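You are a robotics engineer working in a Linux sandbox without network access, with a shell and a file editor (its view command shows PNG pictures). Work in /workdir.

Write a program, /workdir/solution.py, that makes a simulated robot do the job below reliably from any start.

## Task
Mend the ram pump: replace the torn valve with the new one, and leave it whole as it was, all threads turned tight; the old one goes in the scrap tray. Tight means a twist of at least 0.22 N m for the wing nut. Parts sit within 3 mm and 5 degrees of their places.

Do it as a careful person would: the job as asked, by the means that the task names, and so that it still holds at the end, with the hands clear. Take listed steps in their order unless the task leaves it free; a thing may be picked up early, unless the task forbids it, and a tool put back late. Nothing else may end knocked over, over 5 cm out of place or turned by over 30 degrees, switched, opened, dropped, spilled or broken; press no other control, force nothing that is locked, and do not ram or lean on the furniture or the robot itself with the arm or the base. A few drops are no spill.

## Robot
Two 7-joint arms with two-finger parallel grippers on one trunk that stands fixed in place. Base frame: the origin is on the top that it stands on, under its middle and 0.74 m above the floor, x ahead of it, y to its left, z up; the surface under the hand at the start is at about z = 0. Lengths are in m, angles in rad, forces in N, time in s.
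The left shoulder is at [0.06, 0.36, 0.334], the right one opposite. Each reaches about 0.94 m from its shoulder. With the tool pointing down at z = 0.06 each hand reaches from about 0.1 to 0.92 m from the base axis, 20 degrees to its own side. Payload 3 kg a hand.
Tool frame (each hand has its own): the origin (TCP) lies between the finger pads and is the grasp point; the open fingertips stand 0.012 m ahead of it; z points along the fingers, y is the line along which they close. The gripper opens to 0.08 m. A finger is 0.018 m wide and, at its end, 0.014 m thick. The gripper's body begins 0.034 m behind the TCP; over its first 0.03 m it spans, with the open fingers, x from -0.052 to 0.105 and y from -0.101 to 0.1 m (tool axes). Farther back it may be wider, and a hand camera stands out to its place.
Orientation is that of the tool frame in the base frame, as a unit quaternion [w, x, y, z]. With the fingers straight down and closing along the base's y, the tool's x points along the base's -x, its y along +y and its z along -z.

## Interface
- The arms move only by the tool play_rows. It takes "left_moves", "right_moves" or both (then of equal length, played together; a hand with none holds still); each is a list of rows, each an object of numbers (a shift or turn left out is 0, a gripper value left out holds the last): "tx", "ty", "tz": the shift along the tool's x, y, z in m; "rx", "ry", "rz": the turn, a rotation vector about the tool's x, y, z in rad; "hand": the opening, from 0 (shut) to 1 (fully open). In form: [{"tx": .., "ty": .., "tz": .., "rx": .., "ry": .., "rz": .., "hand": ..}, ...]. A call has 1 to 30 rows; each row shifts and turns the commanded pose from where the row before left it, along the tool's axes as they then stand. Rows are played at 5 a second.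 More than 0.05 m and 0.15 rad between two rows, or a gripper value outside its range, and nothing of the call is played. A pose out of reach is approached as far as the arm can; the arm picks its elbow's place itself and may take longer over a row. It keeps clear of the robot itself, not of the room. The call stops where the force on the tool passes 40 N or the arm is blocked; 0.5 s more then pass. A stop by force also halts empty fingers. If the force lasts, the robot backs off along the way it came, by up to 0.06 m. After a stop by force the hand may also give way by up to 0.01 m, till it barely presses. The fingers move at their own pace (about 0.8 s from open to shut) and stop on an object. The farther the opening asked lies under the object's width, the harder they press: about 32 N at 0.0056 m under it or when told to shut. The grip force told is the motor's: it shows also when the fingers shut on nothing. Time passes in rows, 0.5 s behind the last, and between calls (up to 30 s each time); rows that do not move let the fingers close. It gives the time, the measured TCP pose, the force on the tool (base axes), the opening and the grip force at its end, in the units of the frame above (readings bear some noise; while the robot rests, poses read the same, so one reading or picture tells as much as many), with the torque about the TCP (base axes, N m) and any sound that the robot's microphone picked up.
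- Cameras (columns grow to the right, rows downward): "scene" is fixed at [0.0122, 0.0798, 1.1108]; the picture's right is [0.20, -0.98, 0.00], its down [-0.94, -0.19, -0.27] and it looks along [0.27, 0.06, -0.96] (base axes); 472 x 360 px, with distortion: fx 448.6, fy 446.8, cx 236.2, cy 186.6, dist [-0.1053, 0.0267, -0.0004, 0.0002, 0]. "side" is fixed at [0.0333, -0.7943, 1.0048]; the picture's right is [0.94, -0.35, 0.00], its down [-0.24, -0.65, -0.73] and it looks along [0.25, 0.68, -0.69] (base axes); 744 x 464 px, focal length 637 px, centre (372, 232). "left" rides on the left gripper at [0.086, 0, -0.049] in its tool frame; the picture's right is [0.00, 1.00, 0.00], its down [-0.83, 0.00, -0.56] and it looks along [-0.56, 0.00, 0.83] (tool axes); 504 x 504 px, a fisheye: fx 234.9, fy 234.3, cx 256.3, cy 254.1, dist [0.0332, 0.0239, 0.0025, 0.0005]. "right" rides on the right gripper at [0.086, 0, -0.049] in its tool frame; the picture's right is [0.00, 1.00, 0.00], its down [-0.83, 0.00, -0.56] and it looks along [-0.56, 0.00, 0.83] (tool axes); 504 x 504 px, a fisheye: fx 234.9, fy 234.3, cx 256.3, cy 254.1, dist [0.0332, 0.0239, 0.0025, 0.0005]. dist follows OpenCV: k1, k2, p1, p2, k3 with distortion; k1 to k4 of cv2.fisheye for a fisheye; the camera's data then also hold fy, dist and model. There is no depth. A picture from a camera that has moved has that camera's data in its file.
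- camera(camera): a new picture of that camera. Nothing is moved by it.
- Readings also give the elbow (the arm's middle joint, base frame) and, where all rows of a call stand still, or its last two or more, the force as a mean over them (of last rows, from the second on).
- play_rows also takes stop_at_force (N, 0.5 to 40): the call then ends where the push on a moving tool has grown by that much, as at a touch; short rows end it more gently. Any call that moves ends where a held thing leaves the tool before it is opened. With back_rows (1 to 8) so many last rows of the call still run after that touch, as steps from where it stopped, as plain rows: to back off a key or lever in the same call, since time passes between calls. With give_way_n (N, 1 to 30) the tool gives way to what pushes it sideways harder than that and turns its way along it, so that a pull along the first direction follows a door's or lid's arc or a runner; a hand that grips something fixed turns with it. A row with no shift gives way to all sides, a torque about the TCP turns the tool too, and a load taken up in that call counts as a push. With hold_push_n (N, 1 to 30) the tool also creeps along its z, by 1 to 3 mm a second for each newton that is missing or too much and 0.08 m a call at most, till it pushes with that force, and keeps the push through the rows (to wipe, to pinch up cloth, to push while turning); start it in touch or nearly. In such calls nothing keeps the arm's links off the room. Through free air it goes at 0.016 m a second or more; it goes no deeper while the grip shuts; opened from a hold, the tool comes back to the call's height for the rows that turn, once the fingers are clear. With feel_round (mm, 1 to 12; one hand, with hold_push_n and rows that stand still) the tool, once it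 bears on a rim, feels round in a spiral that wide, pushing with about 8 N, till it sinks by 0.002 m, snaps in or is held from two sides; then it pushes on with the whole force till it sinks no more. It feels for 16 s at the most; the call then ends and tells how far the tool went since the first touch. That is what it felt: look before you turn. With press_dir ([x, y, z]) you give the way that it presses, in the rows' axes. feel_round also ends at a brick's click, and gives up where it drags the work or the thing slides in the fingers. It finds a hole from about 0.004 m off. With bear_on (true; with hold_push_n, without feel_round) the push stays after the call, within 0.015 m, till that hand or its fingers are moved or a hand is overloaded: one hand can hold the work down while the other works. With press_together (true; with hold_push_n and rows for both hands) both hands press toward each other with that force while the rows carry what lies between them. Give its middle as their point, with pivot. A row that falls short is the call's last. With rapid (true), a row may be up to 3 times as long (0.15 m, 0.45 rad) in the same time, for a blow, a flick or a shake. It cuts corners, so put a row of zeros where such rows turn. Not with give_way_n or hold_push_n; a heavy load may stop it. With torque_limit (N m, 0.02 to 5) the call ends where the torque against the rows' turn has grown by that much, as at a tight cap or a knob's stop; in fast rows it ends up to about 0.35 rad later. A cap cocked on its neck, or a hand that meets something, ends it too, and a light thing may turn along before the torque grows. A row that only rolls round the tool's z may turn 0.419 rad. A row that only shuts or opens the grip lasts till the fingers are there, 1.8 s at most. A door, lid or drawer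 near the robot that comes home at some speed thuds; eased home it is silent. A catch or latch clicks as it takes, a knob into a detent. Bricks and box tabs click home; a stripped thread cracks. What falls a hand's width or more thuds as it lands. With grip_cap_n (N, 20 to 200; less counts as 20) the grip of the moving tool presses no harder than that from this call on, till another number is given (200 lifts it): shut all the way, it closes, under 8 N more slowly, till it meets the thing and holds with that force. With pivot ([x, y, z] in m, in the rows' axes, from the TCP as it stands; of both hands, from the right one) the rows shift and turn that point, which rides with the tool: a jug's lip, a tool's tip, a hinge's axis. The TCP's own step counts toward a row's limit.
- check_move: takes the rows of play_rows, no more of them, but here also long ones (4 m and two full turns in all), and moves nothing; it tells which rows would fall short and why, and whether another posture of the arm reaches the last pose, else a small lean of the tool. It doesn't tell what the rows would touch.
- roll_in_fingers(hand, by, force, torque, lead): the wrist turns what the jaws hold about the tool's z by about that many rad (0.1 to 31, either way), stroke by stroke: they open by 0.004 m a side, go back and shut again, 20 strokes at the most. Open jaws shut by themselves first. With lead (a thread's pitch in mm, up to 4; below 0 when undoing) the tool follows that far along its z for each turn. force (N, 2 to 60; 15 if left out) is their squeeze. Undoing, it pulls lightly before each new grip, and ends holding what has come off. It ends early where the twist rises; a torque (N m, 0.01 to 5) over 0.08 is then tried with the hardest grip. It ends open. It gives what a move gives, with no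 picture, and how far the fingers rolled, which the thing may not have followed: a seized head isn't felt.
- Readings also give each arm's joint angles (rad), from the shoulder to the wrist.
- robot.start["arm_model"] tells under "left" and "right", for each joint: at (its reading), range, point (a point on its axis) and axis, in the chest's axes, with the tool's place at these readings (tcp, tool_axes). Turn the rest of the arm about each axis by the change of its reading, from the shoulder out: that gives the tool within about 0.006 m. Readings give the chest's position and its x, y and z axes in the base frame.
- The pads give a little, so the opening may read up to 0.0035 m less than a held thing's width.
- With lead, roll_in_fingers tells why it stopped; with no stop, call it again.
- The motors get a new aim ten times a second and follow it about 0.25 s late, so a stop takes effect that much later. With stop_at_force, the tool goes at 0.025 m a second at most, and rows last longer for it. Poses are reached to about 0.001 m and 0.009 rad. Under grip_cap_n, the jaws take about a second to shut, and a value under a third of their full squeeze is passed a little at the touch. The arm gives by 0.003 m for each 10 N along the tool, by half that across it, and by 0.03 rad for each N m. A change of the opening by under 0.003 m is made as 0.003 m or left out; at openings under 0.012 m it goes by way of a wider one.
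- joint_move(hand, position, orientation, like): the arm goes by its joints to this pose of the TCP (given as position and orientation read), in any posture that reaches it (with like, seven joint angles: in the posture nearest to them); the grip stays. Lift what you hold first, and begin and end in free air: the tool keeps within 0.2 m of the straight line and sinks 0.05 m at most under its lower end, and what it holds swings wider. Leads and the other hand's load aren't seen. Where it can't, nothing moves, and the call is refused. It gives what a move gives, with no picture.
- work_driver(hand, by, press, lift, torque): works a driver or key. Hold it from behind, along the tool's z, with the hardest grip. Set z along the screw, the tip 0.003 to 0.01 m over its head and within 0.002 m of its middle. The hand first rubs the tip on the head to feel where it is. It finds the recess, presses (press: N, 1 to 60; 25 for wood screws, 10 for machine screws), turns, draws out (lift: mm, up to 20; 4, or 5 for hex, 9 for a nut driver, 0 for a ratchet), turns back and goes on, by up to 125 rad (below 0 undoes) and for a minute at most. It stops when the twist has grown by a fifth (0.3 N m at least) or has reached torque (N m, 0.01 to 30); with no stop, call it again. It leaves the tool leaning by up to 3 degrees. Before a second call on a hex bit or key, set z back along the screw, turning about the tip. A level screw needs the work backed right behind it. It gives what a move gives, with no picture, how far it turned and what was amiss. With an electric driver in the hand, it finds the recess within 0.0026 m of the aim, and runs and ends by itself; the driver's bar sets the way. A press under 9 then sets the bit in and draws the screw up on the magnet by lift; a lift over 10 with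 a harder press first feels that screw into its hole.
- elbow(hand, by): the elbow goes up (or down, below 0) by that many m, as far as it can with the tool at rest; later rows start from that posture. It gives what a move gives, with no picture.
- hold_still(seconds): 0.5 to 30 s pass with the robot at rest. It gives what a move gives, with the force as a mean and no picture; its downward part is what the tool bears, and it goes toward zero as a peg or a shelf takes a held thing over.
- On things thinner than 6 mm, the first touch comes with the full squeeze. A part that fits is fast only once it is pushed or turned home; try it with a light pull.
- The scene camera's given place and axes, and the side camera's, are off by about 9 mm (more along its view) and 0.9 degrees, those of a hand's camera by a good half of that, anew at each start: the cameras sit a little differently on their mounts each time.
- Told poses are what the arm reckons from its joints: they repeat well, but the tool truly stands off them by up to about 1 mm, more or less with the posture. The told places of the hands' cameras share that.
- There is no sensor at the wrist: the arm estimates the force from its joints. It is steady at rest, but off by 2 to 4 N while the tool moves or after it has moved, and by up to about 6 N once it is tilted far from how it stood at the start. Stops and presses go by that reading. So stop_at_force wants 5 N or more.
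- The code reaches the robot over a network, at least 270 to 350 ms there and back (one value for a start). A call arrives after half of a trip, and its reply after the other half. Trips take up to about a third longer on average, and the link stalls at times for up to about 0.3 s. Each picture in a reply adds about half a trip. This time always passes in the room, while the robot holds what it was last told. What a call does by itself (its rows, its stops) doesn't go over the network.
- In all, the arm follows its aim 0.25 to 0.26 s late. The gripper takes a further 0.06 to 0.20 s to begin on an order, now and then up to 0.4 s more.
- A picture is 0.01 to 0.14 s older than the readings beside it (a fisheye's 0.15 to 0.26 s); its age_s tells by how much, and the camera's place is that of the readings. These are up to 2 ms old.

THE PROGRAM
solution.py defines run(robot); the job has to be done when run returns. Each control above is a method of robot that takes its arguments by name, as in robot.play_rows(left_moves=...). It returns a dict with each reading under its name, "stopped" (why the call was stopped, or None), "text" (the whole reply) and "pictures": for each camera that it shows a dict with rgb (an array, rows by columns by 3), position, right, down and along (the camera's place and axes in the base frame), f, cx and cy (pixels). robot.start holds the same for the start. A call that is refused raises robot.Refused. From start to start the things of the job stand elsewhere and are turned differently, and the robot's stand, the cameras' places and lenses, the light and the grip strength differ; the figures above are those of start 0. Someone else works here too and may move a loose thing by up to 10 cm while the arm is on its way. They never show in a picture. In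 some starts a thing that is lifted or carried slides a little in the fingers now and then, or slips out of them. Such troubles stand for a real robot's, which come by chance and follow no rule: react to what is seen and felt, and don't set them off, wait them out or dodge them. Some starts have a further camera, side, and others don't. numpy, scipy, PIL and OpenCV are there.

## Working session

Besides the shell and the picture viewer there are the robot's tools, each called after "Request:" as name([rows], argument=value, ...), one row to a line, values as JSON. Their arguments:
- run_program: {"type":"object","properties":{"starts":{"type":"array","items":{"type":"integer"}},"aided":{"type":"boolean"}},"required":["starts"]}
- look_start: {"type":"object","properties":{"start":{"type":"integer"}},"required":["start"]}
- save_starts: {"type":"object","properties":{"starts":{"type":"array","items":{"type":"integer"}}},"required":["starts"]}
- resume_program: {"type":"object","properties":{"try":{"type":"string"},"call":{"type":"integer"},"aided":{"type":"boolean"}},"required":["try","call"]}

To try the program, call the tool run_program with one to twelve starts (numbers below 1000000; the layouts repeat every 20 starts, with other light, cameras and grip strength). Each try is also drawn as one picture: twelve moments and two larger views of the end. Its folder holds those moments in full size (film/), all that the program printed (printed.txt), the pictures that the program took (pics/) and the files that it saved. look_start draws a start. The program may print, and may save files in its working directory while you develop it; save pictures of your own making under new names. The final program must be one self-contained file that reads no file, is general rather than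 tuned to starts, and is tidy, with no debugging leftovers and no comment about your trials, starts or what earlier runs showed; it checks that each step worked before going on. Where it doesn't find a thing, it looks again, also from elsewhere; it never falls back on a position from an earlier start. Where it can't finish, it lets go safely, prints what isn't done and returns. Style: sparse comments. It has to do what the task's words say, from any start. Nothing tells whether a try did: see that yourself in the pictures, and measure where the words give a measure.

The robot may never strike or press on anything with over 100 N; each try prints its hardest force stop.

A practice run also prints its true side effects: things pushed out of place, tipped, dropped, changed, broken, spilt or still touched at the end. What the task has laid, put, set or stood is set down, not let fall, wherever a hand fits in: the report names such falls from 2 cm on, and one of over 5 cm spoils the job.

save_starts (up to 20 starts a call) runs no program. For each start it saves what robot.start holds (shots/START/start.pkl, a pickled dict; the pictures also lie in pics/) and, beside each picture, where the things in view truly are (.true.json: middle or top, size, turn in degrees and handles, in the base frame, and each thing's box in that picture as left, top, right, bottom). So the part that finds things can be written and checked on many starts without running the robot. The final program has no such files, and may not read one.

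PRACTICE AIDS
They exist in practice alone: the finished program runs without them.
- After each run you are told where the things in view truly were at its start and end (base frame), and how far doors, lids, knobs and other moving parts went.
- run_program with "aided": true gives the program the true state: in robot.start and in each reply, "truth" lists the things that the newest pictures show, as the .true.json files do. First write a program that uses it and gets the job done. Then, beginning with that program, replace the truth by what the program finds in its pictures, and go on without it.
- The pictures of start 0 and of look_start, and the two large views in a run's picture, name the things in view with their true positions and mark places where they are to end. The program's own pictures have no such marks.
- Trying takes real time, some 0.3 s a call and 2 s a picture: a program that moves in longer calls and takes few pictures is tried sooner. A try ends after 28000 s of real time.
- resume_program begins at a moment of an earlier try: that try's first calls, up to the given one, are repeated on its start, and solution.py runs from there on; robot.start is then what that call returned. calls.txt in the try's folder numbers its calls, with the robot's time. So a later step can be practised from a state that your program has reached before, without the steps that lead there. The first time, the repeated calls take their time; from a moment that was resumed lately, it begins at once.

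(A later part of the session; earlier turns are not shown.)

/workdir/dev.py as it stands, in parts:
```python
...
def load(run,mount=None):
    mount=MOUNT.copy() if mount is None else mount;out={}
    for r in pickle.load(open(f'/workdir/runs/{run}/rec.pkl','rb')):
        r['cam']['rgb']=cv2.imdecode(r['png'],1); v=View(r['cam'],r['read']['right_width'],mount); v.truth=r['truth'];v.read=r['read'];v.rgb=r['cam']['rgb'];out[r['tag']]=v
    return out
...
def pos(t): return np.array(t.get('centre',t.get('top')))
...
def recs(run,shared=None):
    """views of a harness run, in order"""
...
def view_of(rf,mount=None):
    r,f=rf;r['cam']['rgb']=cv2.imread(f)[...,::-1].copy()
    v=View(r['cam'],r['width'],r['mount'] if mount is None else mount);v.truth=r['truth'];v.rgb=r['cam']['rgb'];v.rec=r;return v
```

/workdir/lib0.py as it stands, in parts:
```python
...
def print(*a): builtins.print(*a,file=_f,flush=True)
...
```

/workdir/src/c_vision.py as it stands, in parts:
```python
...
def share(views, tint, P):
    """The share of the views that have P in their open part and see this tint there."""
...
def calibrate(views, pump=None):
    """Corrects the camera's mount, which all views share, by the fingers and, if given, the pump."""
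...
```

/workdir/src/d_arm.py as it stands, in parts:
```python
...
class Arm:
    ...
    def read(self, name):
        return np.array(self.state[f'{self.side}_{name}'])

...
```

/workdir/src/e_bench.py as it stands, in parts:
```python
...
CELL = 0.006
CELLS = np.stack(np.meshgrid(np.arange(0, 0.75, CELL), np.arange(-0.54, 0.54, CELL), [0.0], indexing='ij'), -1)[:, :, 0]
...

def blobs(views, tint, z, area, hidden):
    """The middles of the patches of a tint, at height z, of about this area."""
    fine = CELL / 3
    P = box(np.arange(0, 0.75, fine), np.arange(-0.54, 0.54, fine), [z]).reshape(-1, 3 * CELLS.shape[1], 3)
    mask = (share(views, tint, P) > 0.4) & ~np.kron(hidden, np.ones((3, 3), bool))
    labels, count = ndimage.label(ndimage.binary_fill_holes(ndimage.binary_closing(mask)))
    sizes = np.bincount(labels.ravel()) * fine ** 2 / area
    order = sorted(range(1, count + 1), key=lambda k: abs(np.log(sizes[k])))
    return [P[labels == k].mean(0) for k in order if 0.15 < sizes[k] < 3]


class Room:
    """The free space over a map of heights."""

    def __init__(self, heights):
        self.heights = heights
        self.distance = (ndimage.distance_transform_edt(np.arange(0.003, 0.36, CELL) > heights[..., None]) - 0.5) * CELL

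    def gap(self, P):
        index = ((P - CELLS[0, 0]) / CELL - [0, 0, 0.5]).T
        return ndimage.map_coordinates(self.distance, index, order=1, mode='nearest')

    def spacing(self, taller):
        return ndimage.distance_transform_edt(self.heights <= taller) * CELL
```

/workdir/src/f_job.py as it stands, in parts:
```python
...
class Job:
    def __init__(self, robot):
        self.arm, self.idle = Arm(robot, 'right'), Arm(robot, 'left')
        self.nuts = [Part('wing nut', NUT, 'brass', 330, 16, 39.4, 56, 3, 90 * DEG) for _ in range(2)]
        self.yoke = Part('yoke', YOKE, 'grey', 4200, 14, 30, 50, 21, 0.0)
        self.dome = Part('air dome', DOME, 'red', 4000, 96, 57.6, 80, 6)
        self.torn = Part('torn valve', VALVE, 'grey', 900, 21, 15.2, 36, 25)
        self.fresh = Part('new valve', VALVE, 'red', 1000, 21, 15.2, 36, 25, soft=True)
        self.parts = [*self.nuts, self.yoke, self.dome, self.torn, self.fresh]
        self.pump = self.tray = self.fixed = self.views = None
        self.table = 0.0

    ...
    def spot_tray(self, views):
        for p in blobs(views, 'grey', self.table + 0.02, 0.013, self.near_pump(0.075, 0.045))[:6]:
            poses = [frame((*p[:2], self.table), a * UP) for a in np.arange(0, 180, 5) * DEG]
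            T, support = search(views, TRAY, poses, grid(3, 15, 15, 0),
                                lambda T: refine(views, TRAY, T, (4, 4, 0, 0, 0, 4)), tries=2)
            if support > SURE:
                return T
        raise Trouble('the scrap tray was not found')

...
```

View /workdir/m0.png

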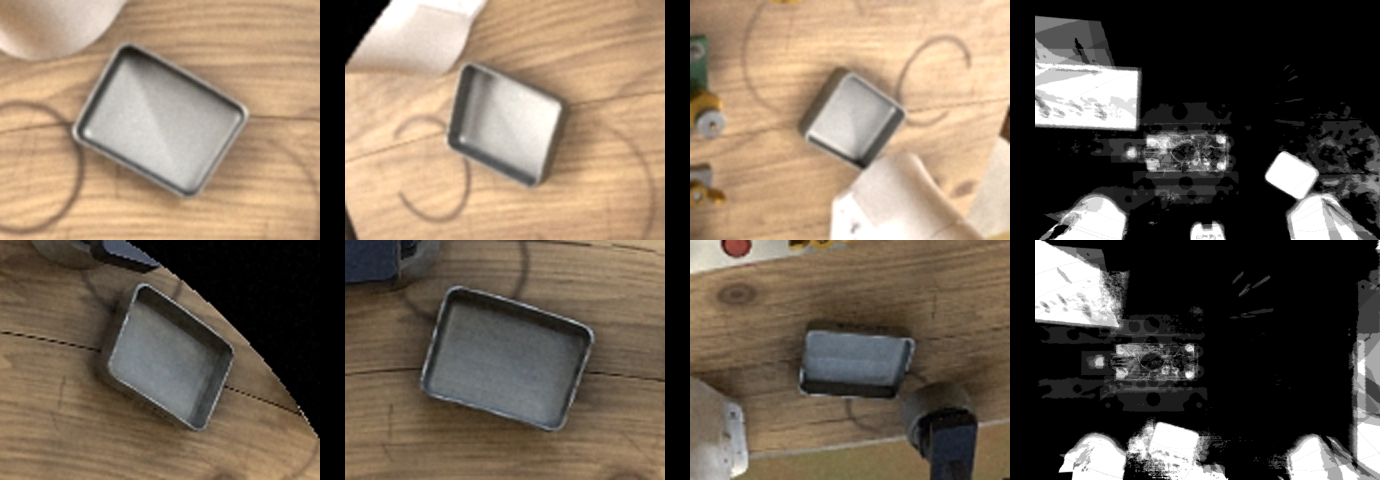

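```bash
cd /workdir && python3 - <<'EOF'
import re
s=open('src/e_bench.py').read()
a=s.index('def blobs'); b=s.index('class Room')
s=s[:a]+'''def patches(views, tint, z, radius, hidden):
    """The middles of the patches of a tint and about this radius at height z, the clearest first."""
    fine = CELL / 3
    P = box(np.arange(0, 0.75, fine), np.arange(-0.54, 0.54, fine), [z]).reshape(-1, 3 * CELLS.shape[1], 3)
    seen = share(views, tint, P) ** 2 * ~np.kron(hidden, np.ones((3, 3), bool))
    score = ndimage.gaussian_filter(seen, 0.55 * radius / fine) - ndimage.gaussian_filter(seen, 1.3 * radius / fine)
    peaks = (score == ndimage.maximum_filter(score, int(2 * radius / fine))) & (score > 0.04)
    return P[peaks][np.argsort(-score[peaks])]


'''+s[b:]
open('src/e_bench.py','w').write(s)
EOF
cat > t8.py <<'EOF'
from dev import *
sets=[]
for run in ('016_start0','016_start9','016_start11'):
    m=MOUNT.copy(); sets.append((run,[view_of(r,m) for r in recs(run)[:9]]))
for run in sorted(glob.glob('runs/015_*')):
    sets.append((run[5:],list(load(run[5:]).values())))
for run,V in sets:
    calibrate(V); tr={t['name']:t for v in V for t in v.truth}
    pump=pos(tr['air dome'])
    hid=(abs(CELLS[...,0]-pump[0])<0.045)&(abs(CELLS[...,1]-pump[1])<0.075)
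    for b in ((0.0,0.36),(0.0,-0.36)): hid|=norm(CELLS[...,:2]-b,axis=-1)<0.15
    out=[]
    for name,tint,z,r in (('scrap tray','grey',0.02,0.06),('new valve','red',0.004,0.018)):
        for W in (V,V[:4]):
            t0=time.time();c=patches(W,tint,z,r,hid); d=norm(c[:,:2]-pos(tr[name])[:2],axis=1)
            out.append('%s rank %d/%d off %.0f'%(name[-5:],d.argmin(),len(c),d.min()*1e3))
    print(run,' | '.join(out),'%.1fs'%(time.time()-t0))
EOF
python3 t8.py
```

```text
016_start0  tray rank 0/9 off 4 |  tray rank 0/9 off 2 | valve rank 0/3 off 9 | valve rank 0/2 off 9 0.1s
016_start9  tray rank 0/6 off 5 |  tray rank 0/5 off 3 | valve rank 0/1 off 7 | valve rank 0/2 off 7 0.1s
016_start11  tray rank 1/8 off 10 |  tray rank 1/8 off 14 | valve rank 0/1 off 8 | valve rank 0/3 off 11 0.1s
015_start101  tray rank 0/7 off 7 |  tray rank 0/6 off 5 | valve rank 0/2 off 8 | valve rank 0/1 off 8 0.1s
015_start103  tray rank 0/11 off 4 |  tray rank 0/10 off 2 | valve rank 0/2 off 8 | valve rank 0/3 off 9 0.1s
015_start104  tray rank 0/7 off 2 |  tray rank 0/7 off 3 | valve rank 0/1 off 9 | valve rank 0/1 off 9 0.1s
015_start105  tray rank 0/7 off 4 |  tray rank 0/6 off 4 | valve rank 0/2 off 9 | valve rank 0/4 off 7 0.1s
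015_start106  tray rank 0/7 off 3 |  tray rank 0/7 off 1 | valve rank 0/2 off 8 | valve rank 0/3 off 7 0.1s
015_start108  tray rank 0/10 off 6 |  tray rank 0/9 off 5 | valve rank 0/2 off 9 | valve rank 0/2 off 7 0.1s
015_start110  tray rank 0/10 off 2 |  tray rank 0/10 off 2 | valve rank 0/4 off 9 | valve rank 0/4 off 9 0.1s
015_start112  tray rank 0/7 off 2 |  tray rank 0/8 off 2 | valve rank 0/3 off 7 | valve rank 0/3 off 3 0.1s
015_start114  tray rank 0/10 off 8 |  tray rank 0/8 off 4 | valve rank 0/2 off 7 | valve rank 0/4 off 7 0.1s
015_start115  tray rank 0/8 off 4 |  tray rank 0/7 off 2 | valve rank 0/2 off 8 | valve rank 0/3 off 8 0.1s
015_start117  tray rank 0/9 off 8 |  tray rank 0/8 off 4 | valve rank 0/2 off 8 | valve rank 0/3 off 9 0.1s
015_start118  tray rank 0/12 off 5 |  tray rank 0/12 off 1 | valve rank 0/2 off 4 | valve rank 0/5 off 9 0.1s
```

```bash
cd /workdir && cat > t8.py <<'EOF'
from dev import *
R=recs('016_start0')
for t in R[-1][0]['truth']: print(t)
for t in R[1][0]['truth']:
    if 'valve' in t['name']: print(t)
EOF
python3 t8.py | cut -c1-330; sed -n 1,6p runs/016_start0/calls.txt | cut -c1-200; tail -3 runs/016_start0/calls.txt | cut -c1-200; cat runs/016_start0/printed.txt | cut -c1-400 | head
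```

```text
{'name': 'new valve', 'centre': [0.263, 0.118, 0.011], 'size': [0.036, 0.036, 0.022], 'yaw': -72.0, 'tilt': 0, 'foot_top_z': [0.0, 0.022]}
{'name': 'air dome', 'centre': [0.37, 0.119, 0.15], 'size': [0.07, 0.07, 0.124], 'yaw': -90.0, 'tilt': 0, 'foot_top_z': [0.088, 0.212]}
{'name': 'yoke bar', 'centre': [0.541, -0.276, 0.005], 'size': [0.14, 0.03, 0.01], 'yaw': -120.0, 'tilt': 0, 'foot_top_z': [0.0, 0.01]}
{'name': 'wing nut', 'centre': [0.39, -0.251, 0.011], 'size': [0.04, 0.017, 0.021], 'yaw': 180.0, 'tilt': 0, 'foot_top_z': [0.0, 0.021]}
{'name': 'wing nut', 'centre': [0.187, -0.036, 0.011], 'size': [0.04, 0.017, 0.021], 'yaw': -134.0, 'tilt': 0, 'foot_top_z': [0.0, 0.021]}
{'name': 'ram scrap', 'top': [0.316, -0.123, 0.004], 'size': [0.12, 0.09], 'yaw': -68.0}
{'name': 'tin oiler', 'centre': [0.5, -0.08, 0.088], 'size': [0.072, 0.072, 0.177], 'yaw': -86.0, 'tilt': 0, 'foot_top_z': [0.0, 0.177]}
{'name': 'scrap tray', 'centre': [0.316, -0.123, 0.014], 'size': [0.13, 0.1, 0.028], 'yaw': -68.0, 'tilt': 0, 'foot_top_z': [0.0, 0.028]}
{'name': 'leaflet', 'centre': [0.551, 0.419, 0.133], 'size': [0.42, 0.193, 0.265], 'yaw': -79.0, 'tilt': 0, 'foot_top_z': [0.0, 0.265]}
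{'name': 'new valve', 'centre': [0.263, 0.118, 0.011], 'size': [0.036, 0.036, 0.022], 'yaw': -72.0, 'tilt': 0, 'foot_top_z': [0.0, 0.022]}
1 2.4 s play_rows
2 3.5 s play_rows
3 6.1 s play_rows
4 7.9 s play_rows
5 8.2 s camera
6 10.9 s play_rows
414 576.4 s camera
415 577.2 s check_move
416 580.5 s play_rows
Not done: a move was stopped: stopped in row 11 (right hand): the held thing left the tool; the commanded pose is now the measured one
```

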